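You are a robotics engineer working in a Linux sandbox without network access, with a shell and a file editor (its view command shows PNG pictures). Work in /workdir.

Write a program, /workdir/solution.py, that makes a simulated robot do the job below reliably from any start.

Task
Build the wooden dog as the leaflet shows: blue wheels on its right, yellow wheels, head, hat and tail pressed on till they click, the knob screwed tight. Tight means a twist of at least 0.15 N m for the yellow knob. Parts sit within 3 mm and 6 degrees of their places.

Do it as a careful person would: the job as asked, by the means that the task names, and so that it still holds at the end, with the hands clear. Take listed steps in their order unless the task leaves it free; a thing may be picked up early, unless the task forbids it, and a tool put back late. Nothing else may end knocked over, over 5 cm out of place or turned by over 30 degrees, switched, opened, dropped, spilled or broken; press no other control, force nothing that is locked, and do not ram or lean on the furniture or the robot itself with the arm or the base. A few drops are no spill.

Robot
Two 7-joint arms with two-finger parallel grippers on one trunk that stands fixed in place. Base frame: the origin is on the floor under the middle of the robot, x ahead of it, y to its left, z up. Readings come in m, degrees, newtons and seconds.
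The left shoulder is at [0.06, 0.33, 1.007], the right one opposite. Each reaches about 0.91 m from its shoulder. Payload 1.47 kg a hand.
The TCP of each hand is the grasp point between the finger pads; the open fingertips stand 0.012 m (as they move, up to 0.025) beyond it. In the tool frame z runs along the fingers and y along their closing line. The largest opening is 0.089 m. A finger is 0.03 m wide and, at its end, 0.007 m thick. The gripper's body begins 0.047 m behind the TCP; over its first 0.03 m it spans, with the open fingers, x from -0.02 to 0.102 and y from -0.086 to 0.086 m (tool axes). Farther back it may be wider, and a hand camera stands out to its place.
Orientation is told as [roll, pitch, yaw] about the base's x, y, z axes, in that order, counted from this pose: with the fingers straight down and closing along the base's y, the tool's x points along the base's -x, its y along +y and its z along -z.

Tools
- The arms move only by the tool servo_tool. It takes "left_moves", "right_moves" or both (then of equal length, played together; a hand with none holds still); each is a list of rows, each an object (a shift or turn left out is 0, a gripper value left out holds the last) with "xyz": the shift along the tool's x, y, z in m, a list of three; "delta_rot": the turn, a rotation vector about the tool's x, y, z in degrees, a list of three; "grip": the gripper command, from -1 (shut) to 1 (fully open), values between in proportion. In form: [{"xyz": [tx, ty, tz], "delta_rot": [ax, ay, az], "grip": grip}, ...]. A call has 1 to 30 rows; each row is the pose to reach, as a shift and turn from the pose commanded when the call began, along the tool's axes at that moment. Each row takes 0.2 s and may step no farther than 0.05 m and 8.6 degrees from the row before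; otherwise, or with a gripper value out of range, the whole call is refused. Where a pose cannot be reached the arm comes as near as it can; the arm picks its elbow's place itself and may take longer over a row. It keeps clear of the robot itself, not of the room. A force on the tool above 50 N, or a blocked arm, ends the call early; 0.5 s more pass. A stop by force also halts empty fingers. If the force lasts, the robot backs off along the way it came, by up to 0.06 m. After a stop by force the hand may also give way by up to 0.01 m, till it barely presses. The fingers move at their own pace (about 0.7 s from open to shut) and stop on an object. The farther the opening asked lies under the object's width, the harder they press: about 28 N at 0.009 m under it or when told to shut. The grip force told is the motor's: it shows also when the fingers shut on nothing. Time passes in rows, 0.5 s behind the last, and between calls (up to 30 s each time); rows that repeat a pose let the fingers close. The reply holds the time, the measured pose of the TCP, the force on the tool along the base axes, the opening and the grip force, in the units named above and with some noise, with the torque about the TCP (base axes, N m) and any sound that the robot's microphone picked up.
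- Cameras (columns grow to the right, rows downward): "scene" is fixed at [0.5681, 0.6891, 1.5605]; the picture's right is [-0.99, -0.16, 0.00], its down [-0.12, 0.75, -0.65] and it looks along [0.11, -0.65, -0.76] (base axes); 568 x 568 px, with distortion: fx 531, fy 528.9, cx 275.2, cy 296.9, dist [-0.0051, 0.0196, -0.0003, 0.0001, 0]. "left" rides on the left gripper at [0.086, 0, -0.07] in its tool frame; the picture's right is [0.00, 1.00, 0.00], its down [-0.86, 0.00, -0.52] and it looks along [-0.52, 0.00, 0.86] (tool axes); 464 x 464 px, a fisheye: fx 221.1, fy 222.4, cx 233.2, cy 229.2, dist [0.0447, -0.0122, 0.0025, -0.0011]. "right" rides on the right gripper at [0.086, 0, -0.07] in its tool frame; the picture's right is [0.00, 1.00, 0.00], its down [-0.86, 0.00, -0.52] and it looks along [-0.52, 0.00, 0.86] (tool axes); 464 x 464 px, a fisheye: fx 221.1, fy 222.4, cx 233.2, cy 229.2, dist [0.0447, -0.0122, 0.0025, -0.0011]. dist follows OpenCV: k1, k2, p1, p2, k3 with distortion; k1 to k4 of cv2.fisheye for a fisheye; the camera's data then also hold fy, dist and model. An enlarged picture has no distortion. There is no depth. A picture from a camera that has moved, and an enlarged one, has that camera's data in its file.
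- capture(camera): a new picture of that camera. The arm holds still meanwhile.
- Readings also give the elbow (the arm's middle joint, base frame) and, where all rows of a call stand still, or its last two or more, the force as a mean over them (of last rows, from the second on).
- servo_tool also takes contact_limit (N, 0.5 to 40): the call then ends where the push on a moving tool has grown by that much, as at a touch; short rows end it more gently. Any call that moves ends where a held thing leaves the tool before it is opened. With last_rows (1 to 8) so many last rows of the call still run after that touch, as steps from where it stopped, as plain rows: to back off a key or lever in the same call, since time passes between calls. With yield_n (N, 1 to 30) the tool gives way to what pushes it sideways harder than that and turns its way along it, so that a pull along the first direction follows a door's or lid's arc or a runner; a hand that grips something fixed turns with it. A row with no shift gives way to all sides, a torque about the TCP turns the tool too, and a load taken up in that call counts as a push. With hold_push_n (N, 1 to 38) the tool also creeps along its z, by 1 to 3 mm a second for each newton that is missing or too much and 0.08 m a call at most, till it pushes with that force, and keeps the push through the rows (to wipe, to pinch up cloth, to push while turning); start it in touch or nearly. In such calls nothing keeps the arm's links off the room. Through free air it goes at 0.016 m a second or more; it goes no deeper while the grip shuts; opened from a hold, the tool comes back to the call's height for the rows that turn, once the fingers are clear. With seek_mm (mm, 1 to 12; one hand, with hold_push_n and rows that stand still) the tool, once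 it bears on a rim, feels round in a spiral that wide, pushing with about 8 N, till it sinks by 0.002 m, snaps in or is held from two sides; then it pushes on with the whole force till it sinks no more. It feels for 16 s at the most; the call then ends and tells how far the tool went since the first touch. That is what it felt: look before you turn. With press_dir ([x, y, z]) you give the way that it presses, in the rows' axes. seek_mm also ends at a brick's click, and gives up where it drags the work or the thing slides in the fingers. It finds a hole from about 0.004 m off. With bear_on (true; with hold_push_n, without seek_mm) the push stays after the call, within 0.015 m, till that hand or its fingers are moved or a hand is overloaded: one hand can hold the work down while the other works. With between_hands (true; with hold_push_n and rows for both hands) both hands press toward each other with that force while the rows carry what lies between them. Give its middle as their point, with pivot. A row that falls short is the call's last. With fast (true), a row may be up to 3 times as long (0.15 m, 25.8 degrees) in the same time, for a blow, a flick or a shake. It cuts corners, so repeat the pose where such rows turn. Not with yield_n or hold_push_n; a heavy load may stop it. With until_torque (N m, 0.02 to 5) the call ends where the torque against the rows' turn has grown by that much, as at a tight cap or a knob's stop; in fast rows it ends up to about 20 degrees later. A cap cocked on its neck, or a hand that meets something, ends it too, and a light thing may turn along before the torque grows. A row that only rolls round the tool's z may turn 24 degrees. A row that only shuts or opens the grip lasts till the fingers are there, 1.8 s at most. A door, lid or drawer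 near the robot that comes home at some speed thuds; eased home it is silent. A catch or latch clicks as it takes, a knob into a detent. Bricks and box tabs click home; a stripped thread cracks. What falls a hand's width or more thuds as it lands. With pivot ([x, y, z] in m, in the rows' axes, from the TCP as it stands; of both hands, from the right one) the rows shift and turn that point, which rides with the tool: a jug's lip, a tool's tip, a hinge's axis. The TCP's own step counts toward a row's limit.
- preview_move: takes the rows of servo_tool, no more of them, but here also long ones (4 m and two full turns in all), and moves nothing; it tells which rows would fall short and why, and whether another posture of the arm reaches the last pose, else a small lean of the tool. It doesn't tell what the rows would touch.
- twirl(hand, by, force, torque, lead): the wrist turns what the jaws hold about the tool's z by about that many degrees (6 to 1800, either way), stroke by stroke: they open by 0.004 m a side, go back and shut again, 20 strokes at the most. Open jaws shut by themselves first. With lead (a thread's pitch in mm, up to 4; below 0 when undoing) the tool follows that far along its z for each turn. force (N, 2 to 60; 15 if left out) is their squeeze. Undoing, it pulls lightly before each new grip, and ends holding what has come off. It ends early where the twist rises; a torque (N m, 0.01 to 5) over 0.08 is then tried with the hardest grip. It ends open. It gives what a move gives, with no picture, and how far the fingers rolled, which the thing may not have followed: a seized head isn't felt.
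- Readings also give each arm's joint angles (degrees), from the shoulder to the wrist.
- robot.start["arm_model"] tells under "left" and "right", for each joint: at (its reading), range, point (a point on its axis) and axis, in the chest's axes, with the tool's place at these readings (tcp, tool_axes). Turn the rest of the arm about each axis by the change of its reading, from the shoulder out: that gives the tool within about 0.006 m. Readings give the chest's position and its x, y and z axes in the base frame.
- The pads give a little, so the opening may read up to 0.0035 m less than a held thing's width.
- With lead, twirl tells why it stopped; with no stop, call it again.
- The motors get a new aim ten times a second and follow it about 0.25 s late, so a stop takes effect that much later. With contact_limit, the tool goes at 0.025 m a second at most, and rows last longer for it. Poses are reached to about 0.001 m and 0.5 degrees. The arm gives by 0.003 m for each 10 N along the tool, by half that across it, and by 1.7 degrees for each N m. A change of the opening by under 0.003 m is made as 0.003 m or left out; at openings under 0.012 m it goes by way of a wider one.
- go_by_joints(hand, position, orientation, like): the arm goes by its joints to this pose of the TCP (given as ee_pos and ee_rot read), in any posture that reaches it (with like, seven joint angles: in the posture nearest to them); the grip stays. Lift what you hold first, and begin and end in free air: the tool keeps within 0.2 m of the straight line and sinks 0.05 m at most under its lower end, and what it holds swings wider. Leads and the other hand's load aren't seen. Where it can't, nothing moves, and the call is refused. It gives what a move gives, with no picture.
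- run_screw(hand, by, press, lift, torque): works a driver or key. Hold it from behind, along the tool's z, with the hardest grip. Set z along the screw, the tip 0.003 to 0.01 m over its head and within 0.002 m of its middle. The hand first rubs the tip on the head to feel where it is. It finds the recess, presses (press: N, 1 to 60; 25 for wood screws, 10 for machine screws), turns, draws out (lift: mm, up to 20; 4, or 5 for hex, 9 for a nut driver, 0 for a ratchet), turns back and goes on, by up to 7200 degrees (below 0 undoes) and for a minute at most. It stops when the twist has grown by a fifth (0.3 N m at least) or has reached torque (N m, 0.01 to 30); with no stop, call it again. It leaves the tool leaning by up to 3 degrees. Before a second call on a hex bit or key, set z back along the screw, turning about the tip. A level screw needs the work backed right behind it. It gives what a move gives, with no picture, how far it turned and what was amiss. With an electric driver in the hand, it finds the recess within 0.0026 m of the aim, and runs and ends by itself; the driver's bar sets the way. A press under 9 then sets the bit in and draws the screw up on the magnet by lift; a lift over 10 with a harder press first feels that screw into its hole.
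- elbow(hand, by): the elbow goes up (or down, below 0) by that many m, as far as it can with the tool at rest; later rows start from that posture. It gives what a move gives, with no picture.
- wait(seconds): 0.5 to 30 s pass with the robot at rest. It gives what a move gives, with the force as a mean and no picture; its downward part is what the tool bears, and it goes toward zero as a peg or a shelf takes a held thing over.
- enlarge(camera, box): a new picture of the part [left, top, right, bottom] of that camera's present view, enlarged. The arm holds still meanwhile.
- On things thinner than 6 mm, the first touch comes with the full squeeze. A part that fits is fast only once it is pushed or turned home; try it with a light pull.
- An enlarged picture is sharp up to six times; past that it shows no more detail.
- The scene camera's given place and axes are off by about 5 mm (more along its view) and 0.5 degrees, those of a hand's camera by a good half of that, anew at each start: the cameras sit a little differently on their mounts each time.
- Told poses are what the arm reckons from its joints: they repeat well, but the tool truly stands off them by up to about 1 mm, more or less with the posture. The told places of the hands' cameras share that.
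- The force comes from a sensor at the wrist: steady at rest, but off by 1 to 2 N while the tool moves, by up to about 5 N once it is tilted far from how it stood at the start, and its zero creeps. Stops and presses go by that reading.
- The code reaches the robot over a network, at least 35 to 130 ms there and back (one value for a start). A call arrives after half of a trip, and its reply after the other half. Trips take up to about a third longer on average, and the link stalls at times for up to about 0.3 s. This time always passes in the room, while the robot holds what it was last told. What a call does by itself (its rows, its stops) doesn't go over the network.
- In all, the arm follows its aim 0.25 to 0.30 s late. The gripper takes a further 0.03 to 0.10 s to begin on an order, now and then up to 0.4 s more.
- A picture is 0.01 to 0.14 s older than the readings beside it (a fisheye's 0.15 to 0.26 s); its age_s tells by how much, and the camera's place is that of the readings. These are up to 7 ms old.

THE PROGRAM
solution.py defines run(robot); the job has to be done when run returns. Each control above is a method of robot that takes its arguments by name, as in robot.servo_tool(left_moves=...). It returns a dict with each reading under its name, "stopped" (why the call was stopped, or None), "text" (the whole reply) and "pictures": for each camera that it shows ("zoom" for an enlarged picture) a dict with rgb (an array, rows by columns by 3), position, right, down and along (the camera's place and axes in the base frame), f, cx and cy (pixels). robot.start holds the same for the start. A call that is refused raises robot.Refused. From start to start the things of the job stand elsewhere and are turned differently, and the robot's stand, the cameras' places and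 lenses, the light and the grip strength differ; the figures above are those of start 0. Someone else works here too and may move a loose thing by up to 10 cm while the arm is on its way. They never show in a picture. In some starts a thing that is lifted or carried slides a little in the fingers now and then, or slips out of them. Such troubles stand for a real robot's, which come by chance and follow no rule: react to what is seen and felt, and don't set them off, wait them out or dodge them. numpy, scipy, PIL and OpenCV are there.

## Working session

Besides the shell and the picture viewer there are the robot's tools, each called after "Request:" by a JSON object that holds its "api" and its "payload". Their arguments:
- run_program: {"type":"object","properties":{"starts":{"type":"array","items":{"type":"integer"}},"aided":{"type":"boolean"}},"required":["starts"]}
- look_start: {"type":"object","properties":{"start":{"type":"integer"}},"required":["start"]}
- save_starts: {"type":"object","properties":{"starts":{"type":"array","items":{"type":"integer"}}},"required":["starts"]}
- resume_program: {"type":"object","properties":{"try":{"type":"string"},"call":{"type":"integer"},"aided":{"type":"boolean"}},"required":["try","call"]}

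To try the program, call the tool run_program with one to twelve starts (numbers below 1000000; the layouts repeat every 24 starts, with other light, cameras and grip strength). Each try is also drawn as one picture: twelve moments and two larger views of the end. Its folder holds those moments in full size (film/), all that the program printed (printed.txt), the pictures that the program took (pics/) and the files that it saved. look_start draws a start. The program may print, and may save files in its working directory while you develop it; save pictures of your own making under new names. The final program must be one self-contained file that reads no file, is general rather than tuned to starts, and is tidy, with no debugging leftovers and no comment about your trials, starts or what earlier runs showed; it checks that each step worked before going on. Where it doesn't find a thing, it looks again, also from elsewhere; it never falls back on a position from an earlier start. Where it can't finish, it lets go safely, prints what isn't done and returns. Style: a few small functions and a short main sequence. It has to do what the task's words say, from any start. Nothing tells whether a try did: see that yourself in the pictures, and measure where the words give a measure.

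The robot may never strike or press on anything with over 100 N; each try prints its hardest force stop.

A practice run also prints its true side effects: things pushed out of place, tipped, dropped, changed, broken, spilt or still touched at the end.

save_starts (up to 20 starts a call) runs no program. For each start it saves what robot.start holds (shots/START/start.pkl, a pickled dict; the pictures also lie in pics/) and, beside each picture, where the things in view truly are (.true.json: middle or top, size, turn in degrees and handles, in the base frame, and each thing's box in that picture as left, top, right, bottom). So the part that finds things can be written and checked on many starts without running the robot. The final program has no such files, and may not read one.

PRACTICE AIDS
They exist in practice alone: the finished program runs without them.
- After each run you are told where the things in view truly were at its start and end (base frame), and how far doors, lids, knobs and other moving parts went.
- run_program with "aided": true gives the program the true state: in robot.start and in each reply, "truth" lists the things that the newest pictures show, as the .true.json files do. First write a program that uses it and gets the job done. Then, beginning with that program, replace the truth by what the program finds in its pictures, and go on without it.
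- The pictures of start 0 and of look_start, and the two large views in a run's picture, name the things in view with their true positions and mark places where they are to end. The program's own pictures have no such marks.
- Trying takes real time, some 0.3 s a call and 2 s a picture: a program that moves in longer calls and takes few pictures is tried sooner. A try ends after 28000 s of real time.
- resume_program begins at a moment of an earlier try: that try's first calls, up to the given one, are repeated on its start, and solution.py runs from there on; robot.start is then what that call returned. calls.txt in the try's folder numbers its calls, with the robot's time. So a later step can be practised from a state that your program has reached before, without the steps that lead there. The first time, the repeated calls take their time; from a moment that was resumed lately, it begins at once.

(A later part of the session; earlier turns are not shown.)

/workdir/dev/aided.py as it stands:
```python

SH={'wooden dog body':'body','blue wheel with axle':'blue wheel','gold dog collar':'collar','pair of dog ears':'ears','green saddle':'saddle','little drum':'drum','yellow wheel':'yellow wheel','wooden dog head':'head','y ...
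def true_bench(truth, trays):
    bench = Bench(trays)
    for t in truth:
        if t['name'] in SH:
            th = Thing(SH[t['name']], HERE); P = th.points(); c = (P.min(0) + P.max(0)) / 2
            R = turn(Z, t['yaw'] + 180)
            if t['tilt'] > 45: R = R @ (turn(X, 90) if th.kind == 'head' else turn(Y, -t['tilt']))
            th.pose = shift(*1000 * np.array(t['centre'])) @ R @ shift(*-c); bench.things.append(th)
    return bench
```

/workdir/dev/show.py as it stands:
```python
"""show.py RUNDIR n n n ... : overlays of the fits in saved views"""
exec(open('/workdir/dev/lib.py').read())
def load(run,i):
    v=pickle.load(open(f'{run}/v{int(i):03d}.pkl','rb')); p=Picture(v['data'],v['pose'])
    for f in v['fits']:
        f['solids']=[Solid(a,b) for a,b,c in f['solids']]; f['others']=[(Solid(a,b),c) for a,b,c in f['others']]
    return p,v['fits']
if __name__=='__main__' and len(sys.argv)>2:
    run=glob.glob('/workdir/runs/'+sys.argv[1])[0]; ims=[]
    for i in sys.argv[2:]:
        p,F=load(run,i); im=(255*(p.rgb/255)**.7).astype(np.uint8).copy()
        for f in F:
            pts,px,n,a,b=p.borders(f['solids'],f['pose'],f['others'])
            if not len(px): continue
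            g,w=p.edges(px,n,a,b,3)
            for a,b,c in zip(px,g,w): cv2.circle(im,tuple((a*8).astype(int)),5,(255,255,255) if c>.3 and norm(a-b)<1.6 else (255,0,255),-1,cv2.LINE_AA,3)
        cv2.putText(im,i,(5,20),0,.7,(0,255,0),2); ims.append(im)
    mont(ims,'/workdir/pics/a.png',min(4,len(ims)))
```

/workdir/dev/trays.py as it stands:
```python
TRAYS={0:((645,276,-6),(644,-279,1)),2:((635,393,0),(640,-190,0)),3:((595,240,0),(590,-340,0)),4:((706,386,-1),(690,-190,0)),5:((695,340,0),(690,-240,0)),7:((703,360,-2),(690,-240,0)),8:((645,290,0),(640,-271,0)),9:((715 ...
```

```bash
cd /workdir; cat src/h_build*; cat dev/mk.py dev/trace.py dev/ck.py dev/ed.py dev/st.sh dev/dry.py
```

```text
# ---------------------------------------------------------------- building the dog

def rolling(dog, pose, start, end):
    """The body's poses as it rolls over a long bottom edge from one lean to another, each with the pose for the grip.

    The hand follows the first 55 degrees from upright; over the rest the post turns between the pads."""
    own, post, side, way = dog.points(HERE), shift(-8, 0, 79), np.sign(start + end), []
    edge = shift(0, side * (own[:, 1].min() + 2), own[:, 2].min() + 2)
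    for share in np.linspace(0, 1, 19):
        lean = start + share * (end - start)
        now = pose @ edge @ turn(X, -start) @ shift(y=0 if end else -40 * side * share) @ turn(X, lean) @ inv(edge)
        now = shift(z=dog.points(pose)[:, 2].min() - dog.points(now)[:, 2].min()) @ now
        way.append((now, now @ post @ turn(X, np.clip(lean, -55, 55) - lean) @ inv(post)))
    return np.array(way)


def rolling_plan(shop, dog, poses, start, end, costs=0):
    """A plan to roll the body over from one of these poses, or None."""
    way = rolling(dog, turn(X, start), start, end)[[0, 7, 11, 18], 1]
    return shop.plan(dog, [poses @ turn(X, -start) @ pose for pose in way], costs, "post")


def roll(shop, start, end):
    """Rolls the body over on the bench by its post, in short stages, giving way where it presses."""
    dog = shop.dog
    shop.inspect(dog)
    plan, way, lift = rolling_plan(shop, dog, dog.pose[None], start, end), rolling(dog, dog.pose, start, end), 0.5
    if not plan:
        raise Failed("there is no room to roll the body over")
    arm, _ = shop.pick(dog, *plan)
    arm.held = None
    for stage in np.split(way[1:, 1], 6):
        if arm.follow(shift(z=lift) @ stage @ plan[1], 10, contact_limit=15):
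            lift += 1.5
        log("      joints", arm["joint angles"], apart(shift(z=lift) @ stage[-1] @ plan[1], arm.pose))
    dog.pose = way[-1, 0]
    shop.release(arm, dog)
    shop.inspect(dog)
    if dog.pose[2, :3] @ way[-1, 0, 2, :3] < 0.98:
        raise Failed("the body did not roll over")


def rolling_site(shop, dog, poses, start, end, costs):
    plan = rolling_plan(shop, dog, poses, start, end, costs)
    if not plan:
        raise Failed("there is no room to roll the body over")
    return plan[3][0] @ inv(rolling(dog, turn(X, start), start, end)[0, 1]) @ turn(X, start)


def upright_strain(arm, frames, tops):
    """For each frame, the strain of reaching straight down onto the hardest of some points in it."""
    tools = np.array([[shift(*top) @ turn(Z, yaw) @ DOWN @ shift(z=-25) for yaw in (0, 90, 180, 270)] for top in tops])
    return arm.strain(frames[:, None, None] @ tools).min(2).max(1)


def stand_up(shop):
    dog, lean = shop.dog, 90 * np.sign(shop.dog.pose[2, 1])
    if dog.pose[2, 2] > 0.7:
        return
    if not rolling_plan(shop, dog, dog.pose[None], lean, 0):
        frames, costs = shop.bench.sites((92, 48), dog.middle()[:2], [dog])
        poses = np.array([shop.bench.settle(dog, frame @ turn(X, lean) @ shift(z=-19)) for frame in frames])
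        shop.set_down(*shop.fetch(dog, rolling_site(shop, dog, poses, lean, 0, costs)[None]))
    roll(shop, lean, 0)


def lay_down(shop):
    """Lays the body on its right side."""
    dog, (standing, lying) = shop.dog, rolling(shop.dog, shift(y=24), 0, 90)[[0, -1], 0]
    stand_up(shop)
    frames, costs = shop.bench.sites((91, 50), shop.bench.middle + (-60, 150), [dog])
    costs += shop.ease(dog, "lying body", [frames @ lying], shop.arms[:1])
    costs += shop.ease(dog, "body", [dog.pose, frames @ standing]).clip(0, 4) / 2
    shop.set_down(*shop.fetch(dog, rolling_site(shop, dog, frames @ standing, 0, 90, costs)[None]))
    roll(shop, 0, 90)


def wheel_site(shop, wheels):
    """A pose for the body to lie in on its blue wheels, with room to press on the yellow ones and to stand it up afterwards."""
    dog, wheeled, lying = shop.dog, Thing("body"), LYING @ shift(0, 38, -19)
    for kind, seats in WHEEL_SEATS.items():
        for seat in seats:
            wheeled.add(kind, seat)
    frames, costs = shop.bench.sites((92, 48), shop.bench.middle + (-60, 500), wheels)
    costs += shop.ease(dog, "lying body", [frames @ lying], shop.arms[:1])
    costs += 2 * upright_strain(shop.arms[0], frames, [(-60, 7, 100), (60, 7, 100)]).clip(0, 5)
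    return rolling_site(shop, wheeled, frames @ lying, 90, 0, costs)


def stand_wheels(shop, wheels, site):
    """Stands the blue wheels up in their places for that site, the freer place first. Gives the front and the rear one."""
    def gaps(seat):
        return [norm((wheel.pose - site @ seat)[:2, 3]) for wheel in wheels]

    seats = WHEEL_SEATS["blue wheel"]
    first = np.argmax([min(gaps(seat)) for seat in seats])
    wheels = wheels if np.argmax(gaps(seats[1 - first])) == first else wheels[::-1]
    for i in (first, 1 - first):
        shop.set_down(*shop.fetch(wheels[i], wheels[i].alike(site @ seats[i])))
    return wheels


def over_axles(wheels):
    """The pose of the body that lies on two standing blue wheels."""
    front, rear = (wheel.pose[:3, 3] for wheel in wheels)
    if abs(norm(front - rear) - 120) > 2.5:
        raise Failed("the blue wheels have shifted")
    return shift(*(front + rear) / 2) @ turn(Z, np.degrees(np.arctan2(*(front - rear)[1::-1]))) @ LYING @ shift(0, 38, -12)


def join(shop, part, seat):
    shop.dog.add(part.kind, seat)
    shop.loose.remove(part)
    shop.bench.things.remove(part)


def mount_blue_wheels(shop):
    """Stands the blue wheels up as far apart as the body's holes, and lowers the body onto their axles, right side down."""
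    dog, wheels = shop.dog, shop.parts("blue wheel")
    wheels = stand_wheels(shop, wheels, wheel_site(shop, wheels))
    if dog.pose[2, 1] < 0.7:
        lay_down(shop)
    arm, goal = shop.fetch(dog, over_axles(wheels)[None])
    for _ in range(2):
        asides = np.array([shift(z=70) @ goal @ shift(z=z) @ arm.hold for z in (95, -110)])
        shop.reach(arm, asides[arm.strain(asides).argmin()])
        for wheel in wheels:
            shop.locate(arm, wheel)
        shop.reach(arm, shift(z=70) @ over_axles(wheels) @ arm.hold)
        shop.measure_hold(arm)
        if shop.sink(arm, over_axles(wheels), 60, 3):
            shop.release(arm, dog)
            for wheel, seat in zip(wheels, WHEEL_SEATS["blue wheel"]):
                join(shop, wheel, seat)
            return
    raise Failed("the body does not go onto the axles")


def lower_onto_peg(shop, arm, seat, entry, short):
    for _ in range(3):
        shop.reach(arm, shift(z=entry + 12) @ shop.dog.pose @ seat @ arm.hold)
        shop.locate(arm, shop.dog)
        shop.measure_hold(arm)
        if shop.sink(arm, shop.dog.pose @ seat, entry, short):
            return
    raise Failed(f"the {arm.held.kind} does not go on")


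def sits_on_peg(shop, arm, part, seat, short):
    """Looks whether the part has stayed on its peg."""
    if not shop.shows(arm, shop.dog, RESTING):
        return False
    part.pose = shop.dog.pose @ seat @ shift(z=max(short - 3.5, 0))
    seen = shop.shows(arm, part, (0.7, 0.7, 2, 1, 1, 3))
    off = apart(shop.dog.pose @ seat, part.pose)
    log("    SEATED", part.kind, seen, off)
    return seen and norm(off[:2]) < 2.5 and off[2] < short + 1 and norm(off[3:]) < 6


def put_on(shop, kind, seat, entry, short):
    """Sets a part on its peg, to within short of its seat."""
    dog, part = shop.dog, min(shop.parts(kind), key=lambda part: shop.ease(part, part.pinch(), [part.pose])[0])
    arm, goal = shop.fetch(part, part.alike(dog.pose @ seat))
    seat = inv(dog.pose) @ goal
    for each in shop.arms:
        each.clicked = False
    lower_onto_peg(shop, arm, seat, entry, short)
    shop.release(arm, part)
    if not any(sits_on_peg(shop, arm, part, seat, short) for arm in chain([arm], shop.views(part))):
        raise Failed(f"the {kind} has not stayed on")
    join(shop, part, seat)


def press_home(shop, kind, seat, newtons):
    """Presses on a part's top with the shut fingertips, ever harder, till it clicks."""
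    if any(arm.clicked for arm in shop.arms):
        return
    top = shop.dog.pose @ seat @ shift(z=Thing(kind).points()[:, 2].max())
    poses = np.array([shift(*top[:3, 3]) @ turn(Z, yaw) @ DOWN @ shift(z=-finger_reach(0) - 12) for yaw in range(0, 360, 15)])
    arm, i = shop.easiest(poses)
    arm.grip(0)
    shop.reach(arm, poses[i])
    arm.descend(15)
    for force in range(8, newtons + 1, 4):
        if not arm.clicked:
            arm.push(force, 4)
    arm.go(shift(z=30) @ arm.pose, within=8)
    shop.shows(arm, shop.dog, RESTING)
    if not arm.clicked:
        raise Failed(f"the {kind} has not clicked")


def bracings(shop, poses):
    """The tool's poses that hold the dog at each pose by an end, leaning away from the other arm, and their costs for each arm."""
    leans, rolls, extras = np.array([(68, 0, 0), (60, 0, 1), (45, 180, 0.5), (38, 180, 1.5)] * 2).T
    tools = poses[:, None] @ np.array([turn(Z, end) @ shift(80, 0, 42) @ turn(Y, lean) @ turn(Z, roll) @ DOWN @ shift(z=4.5 - finger_reach(48))
                                       for end, lean, roll in zip(np.repeat((0, 180), 4), leans, rolls)])
    clear = lifts(shop.bench.widened([8], [shop.dog]), tools.reshape(-1, 4, 4), hand_points(48, 48 + SLACK)).reshape(-1, 8) < -4
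    leftward = -tools[..., 1, 2] / norm(tools[..., :2, 2], axis=-1)
    return tools, np.array([np.where(clear & (arm.sign * leftward > 0.45), arm.strain(tools) + extras + 1 - arm.sign * leftward, np.inf)
                            for arm in shop.arms])


def bracing_plan(shop):
    """The arm that holds the dog and its pose, and the arm that turns the knob; or None."""
    tools, costs = bracings(shop, shop.dog.pose[None])
    costs = costs[:, 0] + [upright_strain(arm, shop.dog.pose[None], [(-8, 0, 90)]) for arm in shop.arms[::-1]]
    for a, i in zip(*np.unravel_index(np.argsort(costs, axis=None), costs.shape)):
        if np.isfinite(costs[a, i]) and shop.arms[a].posture(tools[0, i]) is not None:
            return shop.arms[a], tools[0, i], shop.arms[1 - a]


def over_knob(arm, knob):
    """The tool's pose for the start of a stroke, such that the camera swings round on the arm's own side."""
    bearing = np.degrees(np.arctan2(*(knob[:3, 3] - arm.shoulder)[1::-1])) + STROKE / 2 + 78 * arm.sign
    return shift(*knob[:3, 3]) @ turn(Z, bearing + 180) @ DOWN @ shift(z=-finger_reach(27.5) - 8)


def twirl_tight(arm, start):
    """Turns the knob stroke by stroke. Tells whether the twist has reached TIGHT."""
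    for _ in range(3200 // STROKE):
        arm.go(start, within=1)
        stop = arm.note(arm.robot.twirl(hand=arm.side, by=STROKE, lead=1.25, torque=TIGHT))
        if stop:
            return "rose to the torque" in stop
    return False


def screw_tight(shop, seat):
    """One hand holds the dog by an end while the other screws the knob down."""
    dog = shop.dog
    shop.inspect(dog)
    if not bracing_plan(shop):
        move_to_middle(shop)
        raise Failed("there was no room to hold the dog")
    holder, pose, turner = bracing_plan(shop)
    holder.grip(48 + SLACK)
    shop.reach(holder, pose)
    holder.grip(0)
    if abs(holder.opening - 47) > 3:
        raise Failed("the grip on the body missed")
    turner.grip(27.5 + SLACK)
    shop.reach(turner, shift(z=35) @ over_knob(turner, dog.pose @ seat), alone=False)
    shop.locate(turner, dog)
    shop.reach(turner, over_knob(turner, dog.pose @ seat), alone=False)
    tight = twirl_tight(turner, over_knob(turner, dog.pose @ seat))
    for arm in (turner, holder):
        shop.release(arm, dog)
    if not (tight and sits_on_peg(shop, turner, Thing("knob"), seat, 3.5)):
        raise Failed("the knob is not tight")


def move_to_middle(shop):
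    """Stands the dog on its wheels where both arms can work on it."""
    dog, standing = shop.dog, shift(z=12)
    stand_up(shop)
    frames, costs = shop.bench.sites((100, 48), shop.bench.middle + (-90, 0), [dog])
    strains = np.array([upright_strain(arm, frames, [(-74, 0, 125), (66, 0, 160)]) for arm in shop.arms])
    costs += 2 * strains.min(0).clip(0, 5) + strains[0].clip(0, 1.5) + 2 * strains[1].clip(0, 1.5)
    turning = [upright_strain(arm, frames, [(-8, 0, 100)]) for arm in shop.arms[::-1]]
    costs += (bracings(shop, frames @ standing)[1].min(2) + turning).min(0).clip(0, 12)
    for part in shop.loose:
        offsets = np.abs(np.array([carry(inv(frame), part.middle())[:2] for frame in frames])) - (80, 0)
        costs = costs + np.clip(130 - norm(offsets.clip(0), axis=1), 0, None) / 50
    shop.set_down(*shop.fetch(dog, (frames[costs.argmin()] @ standing)[None]))


def steps_for(kind, seat, entry):
    """Putting a part on, and making it fast where it takes that."""
    steps = [(f"putting the {kind} on", partial(put_on, kind=kind, seat=seat, entry=entry, short=SHORT.get(kind, 3.5)))]
    if kind in PRESSES:
        steps.append((f"pressing the {kind} home", partial(press_home, kind=kind, seat=seat, newtons=PRESSES[kind])))
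    if kind == "knob":
        steps.append(("screwing the knob tight", partial(screw_tight, seat=seat)))
    return steps


STROKE, TIGHT = 135, 0.25
PRESSES, SHORT = {"yellow wheel": 36, "head": 32, "hat": 32, "tail": 24}, {"yellow wheel": 6, "head": 5.5, "hat": 5.5, "tail": 5.5, "knob": 9.2}
STEPS = [("finding the parts", Workshop.prepare), ("mounting the blue wheels", mount_blue_wheels)]
STEPS += [step for seat in WHEEL_SEATS["yellow wheel"] for step in steps_for("yellow wheel", seat, 10)]
STEPS += [("standing the dog up", move_to_middle)]
STEPS += [step for kind, (seat, entry) in SEATS.items() for step in steps_for(kind, seat, entry)]


def attempt(shop, step):
    """Does a step; after a mishap it tidies up, looks at everything anew and tries again."""
    for arm in shop.arms:
        arm.shunned.clear()
    for tries in range(4):
        try:
            if tries and shop.bench:
                shop.survey()
            step(shop)
            return True
        except Failed as failure:
            print("Mishap:", failure)
            shop.tidy_up()
    return False


def run(robot):
    shop = Workshop(robot)
    for done, (_, step) in enumerate(STEPS):
        if not attempt(shop, step):
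            print("Not done:", ", ".join(name for name, _ in STEPS[done:]))
            break
    for arm in shop.arms:
        with suppress(Failed):
            shop.park(arm)
"""mk.py extra files... : builds solution.py from src + extras (+ tracing)"""
import sys,glob,json
args=sys.argv[1:]
s=''.join(open(f).read() for f in sorted(glob.glob('/workdir/src/[a-z]_*.py')))
for a in args:
    if a.startswith('truth='):
        n=a[6:]; seen={}
        for c in ('scene','left','right'):
            for t in json.load(open(f'/workdir/shots/{n}/pics/000_{c}.true.json'))['things']: seen[t['name'],tuple(t.get('centre',[]))]=t
        s+='\nTRUTH='+repr([{k:t[k] for k in ('name','centre','yaw','tilt')} for t in seen.values() if 'tilt' in t])+'\n'
    elif a.startswith('start='):
        import pickle,numpy as np
        st=pickle.load(open(f'/workdir/shots/{a[6:]}/start.pkl','rb'))
        plain=lambda v:{k:plain(x) for k,x in v.items() if k not in('rgb','text')} if isinstance(v,dict) else np.asarray(v).tolist()
        s+='\nSTART='+repr(plain(st))+'\n'
    elif a.startswith('resume='):
        import pickle
        run,step,*end=a[7:].split(':'); st=pickle.load(open(f'/workdir/runs/{run}/s{int(step):02d}.pkl','rb')); print('call',st['n'],st['name'])
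        if end: st['end']=int(end[0])
        s+='\nRESUME='+repr(st)+'\n'; args.append('start='+str(int(run.split('start')[1].split('_')[0])))
    else: s+=open(f'/workdir/dev/{a}.py').read()
open('/workdir/solution.py','w').write(s)


# ---- dev tracing
import pickle, time, traceback, re, base64
LOG = open('log.txt', 'w'); VIEWS = []
np.set_printoptions(precision=2, suppress=True, linewidth=200)
def log(*a): print(*a, file=LOG, flush=True)
class Traced:
    def __init__(self, robot): self.r, self.start, self.Refused, self.n, self.truth = robot, robot.start, robot.Refused, 0, {}
    def __getattr__(self, name):
        def call(**k):
            try: out = getattr(self.r, name)(**k)
            except self.Refused as e:
                log('      REFUSED', name, e); raise
            self.n += 1
            if 'truth' in out: self.truth = out['truth']
            side = k.get('hand') or ('left' if 'left_moves' in k else 'right' if 'right_moves' in k else None)
            odd = [l for l in out['text'].split('\n') if not l.startswith(('clock', 'left_', 'right_', 'chest', 'left joints', 'right joints'))]
            opts = {a: b for a, b in k.items() if a not in ('left_moves', 'right_moves', 'hand', 'position', 'orientation', 'like', 'press_dir')}
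            if side and (opts or odd or out['stopped'] or VERBOSE):
                log('     #%d t%.0f' % (self.n, out['clock']), name[:5], side[0], opts or '', 1000 * np.array(out[side + '_ee_pos']), 'F', out[side + '_wrist_force'], 'T', out[side + '_wrist_torque'],
                    'w%.1f g%.0f' % (1000 * out[side + '_opening'], out[side + '_grasp_force']), re.sub(r'; the commanded.*|stopped in row | \(.*? hand\)','',(out['stopped'] or '').replace('the force on the tool changed by as much as was asked','TOUCH'))[:120], ' | '.join(l for l in odd if not l.startswith('stopped'))[:300])
            return out
        return call
VERBOSE = False
_init, _fit = Picture.__init__, Picture.fit
def init(self, data, pose):
    _init(self, data, pose); self.view = dict(data={k: data[k] for k in ('rgb', 'f', 'cx', 'cy')}, pose=pose, fits=[]); self.id = len(VIEWS); VIEWS.append(self.id); self.save()
def save(self): pickle.dump(self.view, open('v%03d.pkl' % self.id, 'wb'))
def fit(self, solids, pose, spread, others=(), axes=HERE, **k):
    out = _fit(self, solids, pose, spread, others, axes, **k)
    pack = lambda S: [(s.paint, s.points.astype(np.float32), p) for s, p in S]
    if len(self.view['fits']) < 12:
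        self.view['fits'].append(dict(solids=pack([(s, HERE) for s in solids]), start=pose, spread=spread, others=pack(others), axes=axes, pose=out[0], share=out[1])); self.save()
    if not QUIET: log('    v%d fit' % self.id, solids[0].paint, len(solids), 'share %.2f' % out[1], 'at', out[0][:3, 3], 'moved', np.r_[axes[:3, :3].T @ (out[0][:3, 3] - pose[:3, 3]), axes[:3, :3].T @ pose[:3, :3] @ apart(pose, out[0])[3:]])
    return out
Picture.__init__, Picture.fit, Picture.save = init, fit, save
QUIET, JOINED, _search, _join, _attempt, _print, RESUME = False, [], search, join, attempt, print, None
def search(pictures, bench, thing, *a):
    global QUIET
    QUIET = True; pose, score = _search(pictures, bench, thing, *a); QUIET = False
    log('    v%d search' % pictures[0].id, thing.kind, '%.2f' % score, pose[:3, 3], 'up', pose[2, :3]); return pose, score
def join(shop, part, seat): JOINED.append((part.kind, seat)); _join(shop, part, seat)
def attempt(shop, step):
    i = [s for _, s in STEPS].index(step); robot = shop.arms[0].robot
    log('STEP', i, STEPS[i][0], 'call', robot.n)
    if shop.bench:
        plain = lambda t: (t.kind, t.pose.tolist(), t in shop.bench.things)
        pickle.dump(dict(name=STEPS[i][0], step=i, n=robot.n, trays=np.array(shop.bench.trays).tolist(), dog=plain(shop.dog), joined=[(k, s.tolist()) for k, s in JOINED], loose=[plain(t) for t in shop.loose],
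            mounts=[a.mount.tolist() for a in shop.arms], surveys=shop.surveys), open('s%02d.pkl' % i, 'wb'))
    def logged(shop):
        try: step(shop)
        except Failed as f: log('MISHAP', f); raise
    return _attempt(shop, logged)
def restore(robot):
    now, robot.start, robot.n = robot.start, START, RESUME['n']; shop = Workshop(robot)
    for arm, m in zip(shop.arms, RESUME['mounts']): arm.reading, arm.mount = now, np.array(m)
    shop.bench, shop.surveys = Bench([np.array(t) for t in RESUME['trays']]), RESUME['surveys']
    shop.dog = Thing('body', np.array(RESUME['dog'][1])); shop.loose = [Thing(k, np.array(p)) for k, p, _ in RESUME['loose']]
    for k, s in RESUME['joined']: shop.dog.add(k, np.array(s)); JOINED.append((k, np.array(s)))
    shop.bench.things = [shop.dog] + [t for t, l in zip(shop.loose, RESUME['loose']) if l[2]]
    return shop
def resumed(shop):
    for name, step in STEPS[RESUME['step']:RESUME.get('end')]:
        if not attempt(shop, step): break
_run = run
def run(robot):
    try: resumed(restore(Traced(robot))) if RESUME else _run(Traced(robot))
    except Exception: log(traceback.format_exc()); print(traceback.format_exc()[-600:])
"""ck(run, step): a Workshop from a checkpoint, with no robot"""
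exec(open('/workdir/dev/lib.py').read())
class R: pass
def ck(run,step):
    st=pickle.load(open(f'/workdir/runs/{run}/s{step:02d}.pkl','rb')); n=int(run.split('start')[1].split('_')[0])
    import os
    r=R(); r.start=pickle.load(open(f'/workdir/shots/{n if os.path.exists(f"/workdir/shots/{n}") else n%24}/start.pkl','rb')); shop=Workshop(r)
    shop.bench=Bench([np.array(t) for t in st['trays']])
    shop.dog=Thing('body',np.array(st['dog'][1])); shop.loose=[Thing(k,np.array(p)) for k,p,_ in st['loose']]
    for k,s in st['joined']: shop.dog.add(k,np.array(s))
    shop.bench.things=[shop.dog]+[t for t,l in zip(shop.loose,st['loose']) if l[2]]
    return shop
def sub(f,a,b,n=1):
    f=f if '/' in f else [g for g in __import__('glob').glob('/workdir/src/*.py') if g.split('/')[-1][0]==f][0]
    s=open(f).read(); assert a in s,(f,a); open(f,'w').write(s.replace(a,b) if n==0 else s.replace(a,b,n))
def between(f,a,b,new):
    f=f if '/' in f else [g for g in __import__('glob').glob('/workdir/src/*.py') if g.split('/')[-1][0]==f][0]
    s=open(f).read(); i=s.index(a); j=s.index(b,i+1) if b else len(s); open(f,'w').write(s[:i]+new+s[j:])
#!/bin/bash
# st.sh RUN STEP : the log of one step, shortened
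awk -v s=$2 '/^STEP/{f=($2==s)} f' /workdir/runs/$1/log.txt | sed -E "s/servo //; s/'contact_limit'/cl/; s/'hold_push_n'/hp/; s/it sank and bears again, or is held from two sides/SANK/; s/the (left|right) tool went since the first touch//; s/ T \[[^]]*\]//; s/^ +/ /" | cut -c1-${3:-170}
"""dry run of the planning on true layouts"""
exec(open('/workdir/dev/d14.py').read().rsplit("if __name__",1)[0])
LINE=[]
def log(*a): pass
_plan=Workshop.plan; _tr=transfers
def transfers(*a,**k):
    global LAST
    LAST=_tr(*a,**k); return LAST
def plan(self,thing,stages,costs=0,pinch=None):
    p=_plan(self,thing,stages,costs,pinch)
    if p and not (pinch and np.ndim(costs)):
        g=[i for i in range(len(LAST[0])) if (LAST[0][i]==p[1]).all()][0]; k=0 if stages[-1].ndim==2 else [i for i in range(len(stages[-1])) if (stages[-1][i]==p[3][-1]).all()][0]
        tl=[round(np.degrees(np.arccos(min(1,-(c@p[1])[2,2])))) for c in (p[3][0],p[3][-1])]
        LINE.append(f"{(pinch or thing.pinch()).replace("lying ","_")[:4]}:{p[0].side[0].upper()}{LAST[2][self.arms.index(p[0]),k,g]:.1f}"+(f"/{tl[0]},{tl[1]}" if max(tl)>16 else '')+(f"@{p[3][-1][0,3]:.0f},{p[3][-1][1,3]:.0f}" if thing is self.dog and not pinch else ''))
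    return p
def pick(self,thing,arm,grip,width,course): arm.held,arm.hold=thing,grip; return arm,course[-1]
def set_down(self,arm,goal): arm.held.pose=self.bench.settle(arm.held,goal); arm.held=None
def sink(self,arm,goal,*a): arm.held.pose=goal; return True
def release(self,arm,t): arm.held=None
nop=lambda *a,**k:None
for k,v in dict(plan=plan,pick=pick,set_down=set_down,sink=sink,release=release,inspect=nop,reach=nop,locate=nop,measure_hold=nop,shows=lambda *a,**k:True).items(): setattr(Workshop,k,v)
Arm.follow=nop; Arm.push=lambda s,*a:setattr(s,"clicked",True); Arm.go=nop; Arm.grip=nop
def brace(shop):
    p=bracing_plan(shop)
    if not p: raise Failed('no brace')
    LINE.append('brace:%s/%.0f,%s,b%.0f,nose%.0f'%(p[0].side[0].upper(),np.degrees(np.arccos(-p[1][2,2])),'up' if p[1][2,0]>0 else 'dn',np.degrees(np.arctan2(-p[1][1,2],-p[1][0,2])),np.degrees(np.arctan2(shop.dog.pose[1,0],shop.dog.pose[0,0]))))
del STEPS[0]
STEPS[9]=('brace',brace)
Arm.descend=nop
class R:
    def twirl(self,**k): return self.start
for s in map(int,sys.argv[1:]):
    r=R(); r.start=pickle.load(open(f'/workdir/shots/{s}/start.pkl','rb')); shop=Workshop(r); t=time.time(); LINE.clear()
    T,L=pickle.load(open(f'/workdir/dev/lay{s}.pkl','rb')); shop.bench=Bench(T); shop.bench.things=[Thing(*a) for a in L]
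    shop.dog=[t for t in shop.bench.things if t.kind=='body'][0]; shop.loose=[t for t in shop.bench.things if t.kind!='body']
    for name,step in STEPS:
        try: step(shop)
        except Failed as e: LINE.append(f'!!!{name}: {e}'); break
    print(s,' '.join(LINE[-int(__import__('os').environ.get('N',99)):]),'%.0fs'%(time.time()-t),flush=True)
```

```bash
cd /workdir; grep -h -B4 REFUSED runs/021_*/log.txt | cut -c1-330 | head -60; cat dev/x21.py; cat dev/seeks.py
```

```text
    v71 search hat 0.81 [ 712.61 -269.53  710.12] up [-0.  0.  1.]
     #576 t1154 servo r {'contact_limit': 6} [ 702.6 -269.5  741. ] F [1.6, 1.8, -2.6] T [-0.18, -0.1, -0.18] w35.3 g0  
     #579 t1162 servo r  [612.7 188.4 879.9] F [0.9, 2.8, -2.4] T [-0.13, -0.09, -0.15] w23.2 g28  right hand out of reach, approached as far as the arm can: row 1 (row 1: the arm is stretched; short by 0.016 m and 1.0 degrees)
     #580 t1162 servo r  [611.8 187.3 890.8] F [0.7, 2.0, -1.8] T [-0.07, -0.05, -0.08] w23.2 g28  right hand out of reach, approached as far as the arm can: row 1 (row 1: the arm is stretched; short by 0.013 m and 0.0 degrees)
      REFUSED go_by_joints it found no way there; nothing moved
--
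STEP 17 putting the tail on call 613
    v81 search tail 0.85 [792.86 241.66 721.61] up [-0.99 -0.   -0.11]
     #622 t1249 servo l {'contact_limit': 6} [765.9 244.1 737.5] F [1.5, -0.4, -0.6] T [-0.02, 0.03, 0.02] w32.4 g0  
     #625 t1258 servo l  [662.9 150.7 768.5] F [1.8, -0.8, -0.2] T [0.1, 0.23, -0.13] w19.6 g28  left hand out of reach, approached as far as the arm can: row 6 (row 6: the arm is stretched; short by 0.004 m and 5.0 degrees)
      REFUSED go_by_joints it found no way there; nothing moved
--
    v97 search tail 0.74 [562.93 160.31 704.91] up [ 0. -0.  1.]
     #801 t1719 servo l {'contact_limit': 6} [567.4 165.  736.4] F [0.2, 1.1, -0.5] T [-0.19, 0.04, -0.05] w32.0 g0  
     #803 t1722 servo l  [591.6 130.4 858.4] F [0.6, 1.1, -0.3] T [-0.15, 0.06, -0.06] w20.1 g28  left hand out of reach, approached as far as the arm can: row 7 (row 7: joint 6 at its end (1 is at the shoulder); short by 0.011 m and 3.0 degrees)
     #804 t1723 servo l  [589.  130.4 870.2] F [0.1, 0.9, -0.3] T [-0.16, 0.03, -0.05] w20.1 g28  left hand out of reach, approached as far as the arm can: row 1 (row 1: joint 6 at its end (1 is at the shoulder); short by 0.023 m and 0.0 degrees)
      REFUSED go_by_joints it found no way there; nothing moved

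def _run(robot):
    shop = Workshop(robot); rng = np.random.default_rng(int(abs(robot.start['left_ee_pos'][0]) * 1e5 + abs(robot.start['right_ee_pos'][1]) * 1e4))
    for arm in shop.arms: arm.jump(shop.outlook(arm))
    J = lambda a: a['joint angles'].round().astype(int)
    def odd(a): return ' | '.join(l for l in a.reading['text'].split('\n') if 'reach' in l)[-110:]
    def draw(arm, tilted):
        while True:
            p = shift(rng.uniform(500, 730), arm.sign * rng.uniform(-200, 550), rng.uniform(915, 935)) @ turn(Z, rng.uniform(0, 360)) @ turn(Y, rng.choice((30, 45, 60, 66) if tilted else (0, 0, 15, 30)) * rng.choice((-1, 1))) @ DOWN
            if arm.strain(p) < (1.3 if tilted else 0.7) and (q := arm.posture(p)) is not None and (not tilted or q[5] < 0.1): return p, np.degrees(q).round().astype(int)
    for arm in shop.arms:
        for i in range(22):
            p, q = draw(arm, i % 2 == 0); t = arm.reading['clock']; q0 = J(arm)
            if i < 1: log(robot.r.preview_move(**{arm.side + '_moves': [dict(xyz=[0, 0, -0.3], delta_rot=[0, 50, 0])]})['text'][:600])
            arm.follow(arm.way(p))
            log('MOVE', arm.side[0], i, 'from', q0, 'to', J(arm), 'easy', q, 'miss %.0f' % arm.miss(p), 't%.0f' % (arm.reading['clock'] - t), odd(arm))
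            for name in ('again', 'elbow', 'like', 'any'):
                if arm.miss(p) < 3: break
                try:
                    if name == 'elbow': arm.note(robot.elbow(hand=arm.side, by=0.1)); log('   elbow', J(arm))
                    if name in ('again', 'elbow'): arm.follow(arm.way(p))
                    if name == 'like': arm.jump(p)
                    if name == 'any': arm.note(robot.go_by_joints(hand=arm.side, position=list(p[:3, 3] / 1000), orientation=list(Rotation.from_matrix((p @ DOWN)[:3, :3]).as_euler("xyz", degrees=True))))
                except (Failed, robot.Refused) as e: pass
                log('  FIX', name, J(arm), 'miss %.0f' % arm.miss(p), odd(arm))
            if abs(J(arm)[4]) > 100 and i % 2:
                try: arm.jump(p); log('  UNFLIP', J(arm))
                except Failed:
                    try: arm.jump(shop.outlook(arm)); log('  UNFLIP at outlook', J(arm))
                    except Failed: log('  UNFLIP refused')
        arm.follow(arm.way(shop.outlook(arm)))
import re,sys,glob,numpy as np
from collections import defaultdict
out=defaultdict(list)
for d in sorted(sum([glob.glob('runs/'+a+'_start*') for a in sys.argv[1:]],[])):
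    L=open(d+'/log.txt').read().split('\n'); step=None; prev=None
    for l in L:
        if l.startswith('STEP'): step=re.sub(r' call.*','',l)[5:]
        m=re.match(r'\s+#(\d+) t(\d+) servo (.) (\{.*?\})? *\[([^\]]*)\]',l)
        if m:
            p=np.array(m[5].split(),float); t=int(m[2])
            if 'seek_mm' in l: out[step].append('%s:%ds(%.1f %.1f %.1f)%s'%(d.split('start')[1],t-prev[1],*(p-prev[0]),'C' if 'heard' in l else ''))
            prev=p,t
for k in sorted(out,key=lambda k:int(k.split()[0])): print(k,'\n   ',' '.join(out[k]))
```

```bash
cd /workdir; grep -h -B2 -A1 "seek_mm" runs/021_start{41,46,40,42,44}/log.txt | sed -E "s/servo //; s/'contact_limit'/cl/; s/'hold_push_n'/hp/; s/it sank and bears again, or is held from two sides/SANK/; s/the (left|right) tool went since the first touch//; s/^ +/ /" | cut -c1-220 | head -120
```

```text
 #161 t286 l {cl: 3} [586.2 484.9 806.9] F [0.8, 0.2, -0.4] T [-0.05, 0.13, 0.0] w48.1 g28  
 #166 t292 l {cl: 5} [586.9 484.6 803.5] F [-0.1, 0.3, 0.5] T [-0.07, 0.06, 0.0] w48.1 g28 7: TOUCH 
 #167 t295 l {hp: 10, 'seek_mm': 3} [587.3 484.  796.7] F [0.4, 0.1, 1.3] T [0.0, 0.1, 0.01] w48.1 g28 3: SANK : [-0.0005, -0.0008, -0.007]
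 #168 t296 l {cl: 3} [587.6 484.1 796.7] F [0.4, 0.0, 0.8] T [0.0, 0.08, 0.01] w48.1 g28 3: TOUCH 
--
 #205 t347 l {cl: 3} [587.  604.6 809. ] F [0.4, 0.2, 0.0] T [-0.04, 0.06, 0.01] w48.1 g28  
 #210 t354 l {cl: 5} [587.3 604.6 803.5] F [0.2, -0.1, 0.3] T [0.0, 0.08, 0.01] w48.1 g28 8: TOUCH 
 #211 t357 l {hp: 10, 'seek_mm': 3} [587.1 603.6 796.6] F [-0.1, 0.3, 1.2] T [-0.04, 0.04, 0.02] w48.1 g27 3: SANK : [-0.001, -0.0011, -0.0069]
 #212 t358 l {cl: 3} [587.2 603.6 796.7] F [0.0, 0.3, 0.6] T [-0.02, 0.05, 0.01] w48.1 g28 3: TOUCH 
--
 #662 t1337 r {cl: 3} [631.8 -40.8 864.6] F [0.2, -0.4, -0.8] T [0.04, 0.04, 0.01] w23.7 g28  
 #667 t1343 r {cl: 5} [632.  -39.7 860.2] F [-0.1, -0.4, -0.1] T [0.01, 0.06, 0.0] w23.7 g28 8: TOUCH 
 #668 t1345 r {hp: 10, 'seek_mm': 3} [632.5 -39.7 851.5] F [-0.8, -0.5, -0.5] T [0.05, 0.04, 0.02] w23.7 g28 3: SANK : [0.0001, 0.0001, -0.0009] | heard: snap
 #669 t1346 r {cl: 3} [632.5 -39.7 851.4] F [-0.7, -0.7, 1.3] T [0.02, 0.06, 0.02] w23.7 g28  
--
 #693 t1384 l {cl: 3} [560.9  79.4 808.4] F [0.6, 1.2, 0.4] T [-0.16, 0.11, 0.03] w20.0 g27  
 #698 t1390 l {cl: 5} [561.8  78.5 805.9] F [0.5, 1.1, 0.8] T [-0.15, 0.08, 0.03] w20.0 g28 5: TOUCH 
 #699 t1401 l {hp: 10, 'seek_mm': 3} [561.   79.4 799.6] F [0.8, 1.1, 1.6] T [-0.13, 0.11, 0.04] w20.0 g28 3: SANK : [-0.0012, 0.0015, -0.0061]
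 #700 t1402 l {cl: 3} [561.4  78.5 799.4] F [0.6, 0.8, 0.9] T [-0.1, 0.08, 0.03] w20.0 g28 4: TOUCH 
--
 #483 t972 r {cl: 3} [586.3 -49.2 829.4] F [-0.2, 0.0, -0.8] T [0.0, -0.02, 0.02] w46.0 g25  
 #488 t978 r {cl: 5} [586.6 -48.7 826.2] F [-0.4, -0.3, 0.2] T [0.02, 0.02, 0.01] w46.0 g25 6: TOUCH 
 #489 t982 r {hp: 10, 'seek_mm': 3} [585.4 -49.3 816.9] F [-0.3, -0.4, 0.7] T [0.07, 0.02, 0.01] w46.0 g25 3: SANK : [-0.0015, -0.0006, -0.0093]
 #490 t983 r {cl: 3} [585.6 -49.3 816.9] F [-0.3, -0.1, 0.9] T [0.05, 0.01, 0.01] w46.0 g25 3: TOUCH 
--
 #524 t1035 r {cl: 3} [587.4 -49.5 858. ] F [-0.1, 0.1, 0.0] T [-0.01, -0.01, 0.02] w60.1 g25  
 #529 t1043 r {cl: 5} [587.7 -48.5 838.1] F [-0.5, -0.1, 0.3] T [0.0, 0.01, 0.02] w60.1 g25 18: TOUCH 
 #530 t1061 r {hp: 10, 'seek_mm': 3} [585.5 -48.6 823.4] F [0.5, 0.8, 7.3] T [0.18, -0.25, 0.1] w59.2 g23  : [-0.0022, 0.0002, -0.0005]
 #531 t1062 r {cl: 3} [585.9 -48.9 823.4] F [-0.4, -0.1, 9.1] T [0.14, -0.18, 0.02] w59.2 g23  
--
 #555 t1097 r {cl: 3} [581.2 -51.6 867.7] F [-0.1, 0.0, 0.0] T [0.01, 0.0, 0.01] w23.1 g25  
 #560 t1103 r {cl: 5} [581.5 -52.3 864.6] F [-0.6, 0.2, 0.6] T [-0.04, -0.04, 0.0] w23.1 g24 5: TOUCH 
 #561 t1116 r {hp: 10, 'seek_mm': 3} [581.2 -52.1 858.9] F [-0.5, 0.5, 0.9] T [0.01, -0.01, 0.01] w23.1 g25 3: SANK : [-0.001, -0.0001, -0.0054]
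 #562 t1117 r {cl: 3} [581.2 -51.9 858.9] F [-0.5, 0.6, 0.9] T [-0.03, -0.02, 0.01] w23.1 g25 3: TOUCH 
--
 #167 t312 l {cl: 3} [651.8 395.1 808.7] F [0.2, -0.7, -0.3] T [0.11, 0.04, -0.02] w47.6 g27  
 #172 t318 l {cl: 5} [652.3 395.2 804.1] F [-0.1, -0.5, 0.5] T [0.08, 0.08, -0.04] w47.6 g28 7: TOUCH 
 #173 t321 l {hp: 10, 'seek_mm': 3} [652.3 395.9 797.4] F [0.2, -0.7, 1.3] T [0.1, 0.09, -0.01] w47.6 g28 3: SANK : [-0.0009, 0.0011, -0.0066]
 #174 t322 l {cl: 3} [652.6 395.8 797.4] F [0.1, -0.5, 0.7] T [0.06, 0.04, -0.01] w47.6 g28 4: TOUCH 
--
 #211 t375 l {cl: 3} [651.8 516.8 808.3] F [0.4, -0.3, 0.1] T [0.04, 0.06, -0.02] w47.6 g28  
 #216 t381 l {cl: 5} [652.2 516.7 803.7] F [-0.1, -0.6, 0.5] T [0.07, 0.05, -0.02] w47.6 g29 7: TOUCH 
 #217 t384 l {hp: 10, 'seek_mm': 3} [652.5 515.7 797.3] F [-0.5, -0.1, 0.8] T [0.03, 0.04, -0.02] w47.6 g28 3: SANK : [-0.0002, -0.001, -0.0066]
 #218 t386 l {cl: 3} [652.7 515.7 797.3] F [-0.4, -0.2, 0.5] T [0.04, 0.02, -0.02] w47.6 g28 4: TOUCH 
--
 #511 t1054 r {cl: 3} [636.7 -40.3 826.8] F [-0.3, -0.1, -1.3] T [0.01, -0.06, -0.01] w46.0 g28  
 #516 t1060 r {cl: 5} [636.2 -39.5 823.1] F [-0.6, -0.2, -0.3] T [0.01, -0.03, -0.01] w46.0 g28 7: TOUCH 
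 #517 t1063 r {hp: 10, 'seek_mm': 3} [637.4 -40.4 812.8] F [0.1, 0.1, -1.6] T [0.11, 0.07, 0.01] w46.0 g28 3: SANK : [0.0007, -0.0011, -0.0103] | heard: snap
 #518 t1064 r {cl: 3} [637.3 -40.3 812.7] F [0.0, -0.3, 1.2] T [0.11, 0.19, 0.0] w46.0 g28  
--
 #600 t1208 r {cl: 3} [632.6 -43.6 868.4] F [-0.3, -0.3, -0.6] T [0.04, -0.03, -0.01] w23.6 g28  
 #605 t1214 r {cl: 5} [633.2 -44.5 863.6] F [-0.8, -0.3, -0.9] T [0.02, -0.01, -0.01] w23.6 g28 6: TOUCH 
 #606 t1217 r {hp: 10, 'seek_mm': 3} [634.  -43.9 854.9] F [-0.5, -0.6, 0.2] T [0.04, -0.04, -0.02] w23.6 g28 3: SANK : [0.0002, 0.0002, -0.0008] | heard: snap
 #607 t1218 r {cl: 3} [634.  -43.7 854.9] F [-0.6, -0.5, 1.5] T [0.03, -0.08, -0.03] w23.6 g27  
--
 #208 t372 l {cl: 3} [586.2 523.9 809. ] F [0.1, 0.1, -0.5] T [-0.04, 0.02, -0.01] w47.6 g28  
 #213 t378 l {cl: 5} [586.4 524.4 804.5] F [-0.8, -0.2, 0.3] T [0.0, -0.05, 0.0] w47.6 g28 7: TOUCH 
 #214 t382 l {hp: 10, 'seek_mm': 3} [586.8 523.5 796.8] F [-0.5, 0.1, 1.0] T [0.0, -0.05, 0.0] w47.6 g27 3: SANK : [-0.0004, -0.0011, -0.0076]
 #215 t383 l {cl: 3} [586.9 523.5 796.9] F [-0.7, 0.0, 0.4] T [0.0, -0.06, 0.0] w47.6 g27 3: TOUCH 
--
 #642 t1278 r {cl: 3} [ 662.  -153.7  811.9] F [0.1, 0.6, 1.3] T [-0.11, 0.05, -0.01] w20.0 g28  
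 #647 t1284 r {cl: 5} [ 661.3 -153.1  807.3] F [-0.3, 0.4, 0.8] T [-0.09, -0.02, 0.0] w20.0 g28 7: TOUCH 
 #648 t1287 r {hp: 10, 'seek_mm': 3} [ 661.4 -153.6  799.3] F [-0.2, 0.7, 2.2] T [-0.11, -0.04, 0.0] w20.0 g28 3: SANK : [-0.0007, -0.0006, -0.0078]
 #649 t1288 r {cl: 3} [ 661.6 -153.6  799.3] F [-0.1, 0.8, 1.6] T [-0.11, -0.05, 0.0] w20.0 g28 3: TOUCH 
--
 #543 t1103 l {cl: 3} [602.1 394.9 832.7] F [0.3, 0.5, -1.0] T [-0.08, 0.06, 0.0] w46.1 g28  
 #548 t1108 l {cl: 5} [602.2 394.9 828.6] F [-0.2, 0.4, -1.2] T [-0.05, 0.04, 0.01] w46.1 g28 6: TOUCH 
 #549 t1116 l {hp: 10, 'seek_mm': 3} [601.  397.4 818.5] F [0.0, 0.0, 0.3] T [0.04, 0.18, 0.02] w46.1 g27 3: SANK : [-0.0014, 0.0023, -0.0008] | heard: snap
 #550 t1117 l {cl: 3} [601.2 397.5 818.6] F [0.7, 0.0, 0.2] T [0.01, 0.16, 0.03] w46.1 g28 3: TOUCH 
--
 #699 t1390 l {cl: 3} [604.9 257.1 812.6] F [0.1, 0.5, -0.8] T [-0.07, 0.01, -0.01] w19.8 g28  
 #704 t1396 l {cl: 5} [603.9 257.2 808. ] F [-0.1, 0.7, -0.5] T [-0.09, 0.04, -0.01] w19.8 g28 7: TOUCH 
 #705 t1399 l {hp: 10, 'seek_mm': 3} [604.4 257.4 798.5] F [-0.1, 0.2, 0.3] T [-0.05, 0.0, 0.01] w19.8 g28 3: SANK : [0.0002, 0.0003, -0.0093] | heard: snap
 #706 t1400 l {cl: 3} [604.5 257.3 798.4] F [0.3, 0.3, 0.2] T [0.0, 0.01, 0.0] w19.8 g27 3: TOUCH 
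```

```bash
cd /workdir; python dev/seeks.py 018 020 021 2>&1 | cut -c1-900; ls runs | tail -30 | tr '\n' ' '; cat dev/lib.py; cat dev/d14.py | head -40
```

```text
1 mounting the blue wheels 
    13:4s(2.3 -0.3 -49.1) 24:21s(-0.2 3.8 -49.9) 25:12s(1.0 2.3 -5.3) 25:5s(0.6 4.2 -21.0) 25:5s(-1.3 3.4 -6.9) 25:5s(-0.1 5.3 -9.9) 39:12s(-0.3 -2.2 -51.4) 43:12s(-0.3 -2.7 -31.4) 43:3s(1.5 1.5 -19.9) 45:20s(-1.6 -2.0 -51.0)
2 putting the yellow wheel on 
    15:3s(0.0 -0.8 -7.2) 6:3s(1.0 -0.3 -7.0) 24:2s(-0.5 0.8 -6.7) 27:5s(-1.6 -1.0 -7.4) 40:3s(0.0 0.7 -6.7) 41:3s(0.4 -0.6 -6.8) 47:3s(0.6 -0.6 -6.9)
4 putting the yellow wheel on 
    13:4s(-0.6 0.0 -8.0) 15:18s(-0.3 -2.5 -6.3) 6:18s(-1.0 -2.0 -8.3) 24:18s(0.2 -2.1 -7.5) 27:4s(-0.8 0.9 -7.8) 40:3s(0.3 -1.0 -6.4) 41:3s(-0.2 -1.0 -6.9) 42:4s(0.4 -0.9 -7.7) 47:3s(0.1 -0.2 -6.7)
8 knob test 
    2:17s(-0.2 -0.8 0.0)
10 putting the collar on 
    2:18s(-0.9 2.1 -9.9)
12 putting the head on 
    1:7s(-1.1 3.6 -9.9)C 27:3s(0.4 -1.8 -9.9) 40:3s(1.2 -0.9 -10.3)C 44:8s(-1.2 2.5 -10.1)C 45:3s(-0.5 0.6 -9.7) 46:4s(-1.2 -0.6 -9.3)
14 putting the ears on 
    46:18s(-2.2 -0.1 -14.7)
15 putting the hat on 
    1:2s(1.6 1.0 -10.2)C 27:3s(-0.8 -0.5 -8.9)C 39:2s(0.6 -0.5 -8.5)C 40:3s(0.8 0.6 -8.7)C 41:2s(0.5 0.0 -8.7)C 43:4s(-0.4 0.3 -9.1)C 45:3s(0.7 0.1 -9.2)C 46:13s(-0.3 0.2 -5.7)
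17 putting the tail on 
    6:4s(-2.8 0.5 -11.8)C 27:2s(0.8 -0.1 -9.5)C 39:3s(-1.1 0.7 -7.5) 41:11s(-0.8 0.9 -6.3) 42:3s(0.1 -0.5 -8.0) 44:3s(0.5 0.2 -9.5)C 45:2s(0.3 -1.1 -9.1)C
015_start7 015_start8 015_start9 016_start2 016_start5 017_start2 017_start3 018_start2 019_start2 020_start1 020_start13 020_start15 020_start6 021_start24 021_start25 021_start27 021_start39 021_start40 021_start41 021_start42 021_start43 021_start44 021_start45 021_start46 021_start47 023_start39 023_start40 023_start47 024_start39 024_start40 import sys,glob,pickle,time; sys.path[:0]=['/workdir','/workdir/dev']
for f in sorted(glob.glob('/workdir/src/[a-y]_*.py')): exec(compile(open(f).read(),f,'exec'))
from mont import *
np.set_printoptions(precision=2,suppress=True,linewidth=170)
NOM=shift(86,0,-70)@turn([-24.42,-24.42,87.54])
def draw(pic,items,others=(),k=2,gamma=.7):
    im=cv2.resize((255*(pic.rgb/255)**gamma).astype(np.uint8),None,fx=k,fy=k,interpolation=cv2.INTER_CUBIC)
    for i,(solids,pose) in enumerate(items):
        oth=list(others)+[(s,p) for j,(S,p) in enumerate(items) if j!=i for s in S]
        p,px,n,a,b=pic.borders(solids,pose,oth)
        if not len(p): continue
        f,w=pic.edges(px,n,a,b,3)
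        for a,b,c in zip(px,f,w):
            cv2.circle(im,tuple(((a+.5)*k*8-4).astype(int)),4*k,(255,255,255) if c>.3 and norm(a-b)<1.6 else (255,0,255),-1,cv2.LINE_AA,3)
    return im
exec(open('/workdir/dev/show.py').read().split("if __name__")[0])
exec(open('/workdir/dev/trays.py').read()); exec(open('/workdir/dev/aided.py').read())
import json
def truth(n):
    seen={}
    for c in ('scene','left','right'):
        for t in json.load(open(f'/workdir/shots/{n}/pics/000_{c}.true.json'))['things']:
            if 'tilt' in t: seen[t['name'],tuple(t['centre'])]=t
    return list(seen.values())
ORDER=["body","head","saddle","blue wheel","blue wheel","yellow wheel","yellow wheel","drum","ears","collar","knob","hat","tail"]
def mid(t): P=t.points(HERE); return carry(t.pose,(P.min(0)+P.max(0))/2)
if __name__=='__main__' and len(sys.argv)>1:
  for s in map(int,sys.argv[1:]):
    P=[load(f'/workdir/runs/015_start{s}',i)[0] for i in (2,3,4,5)]; t=time.time()
    T=[shift(*a[:2])@turn(Z,a[2]) for a in TRAYS[s]]; B=Bench(T); G=true_bench(truth(s),T).things; out=[]
    for k in ORDER:
        th=Thing(k,HERE); th.pose,score=search(P,B,th); B.things.append(th)
        for p in P: p.erase(th)
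        g=min([g for g in G if g.kind==k],key=lambda g:norm(mid(g)-mid(th)))
        e=norm(mid(g)-mid(th)); up=abs(g.pose[2,2]-th.pose[2,2])>.3
        a=np.degrees(np.arccos(np.clip(g.pose[:3,0]@th.pose[:3,0] if k!='tail' else g.pose[:3,2]@th.pose[:3,2],-1,1)))
        if k in('saddle','ears'): a=min(a,180-a)
        out.append(f"{k[:4]} {score:.2f} {e:.0f}"+(f"/{a:.0f}" if k in('body','head','saddle','ears','tail') else '')+(' UP' if up else ''))
    print(s,' | '.join(out),'%.0fs'%(time.time()-t),flush=True)
```

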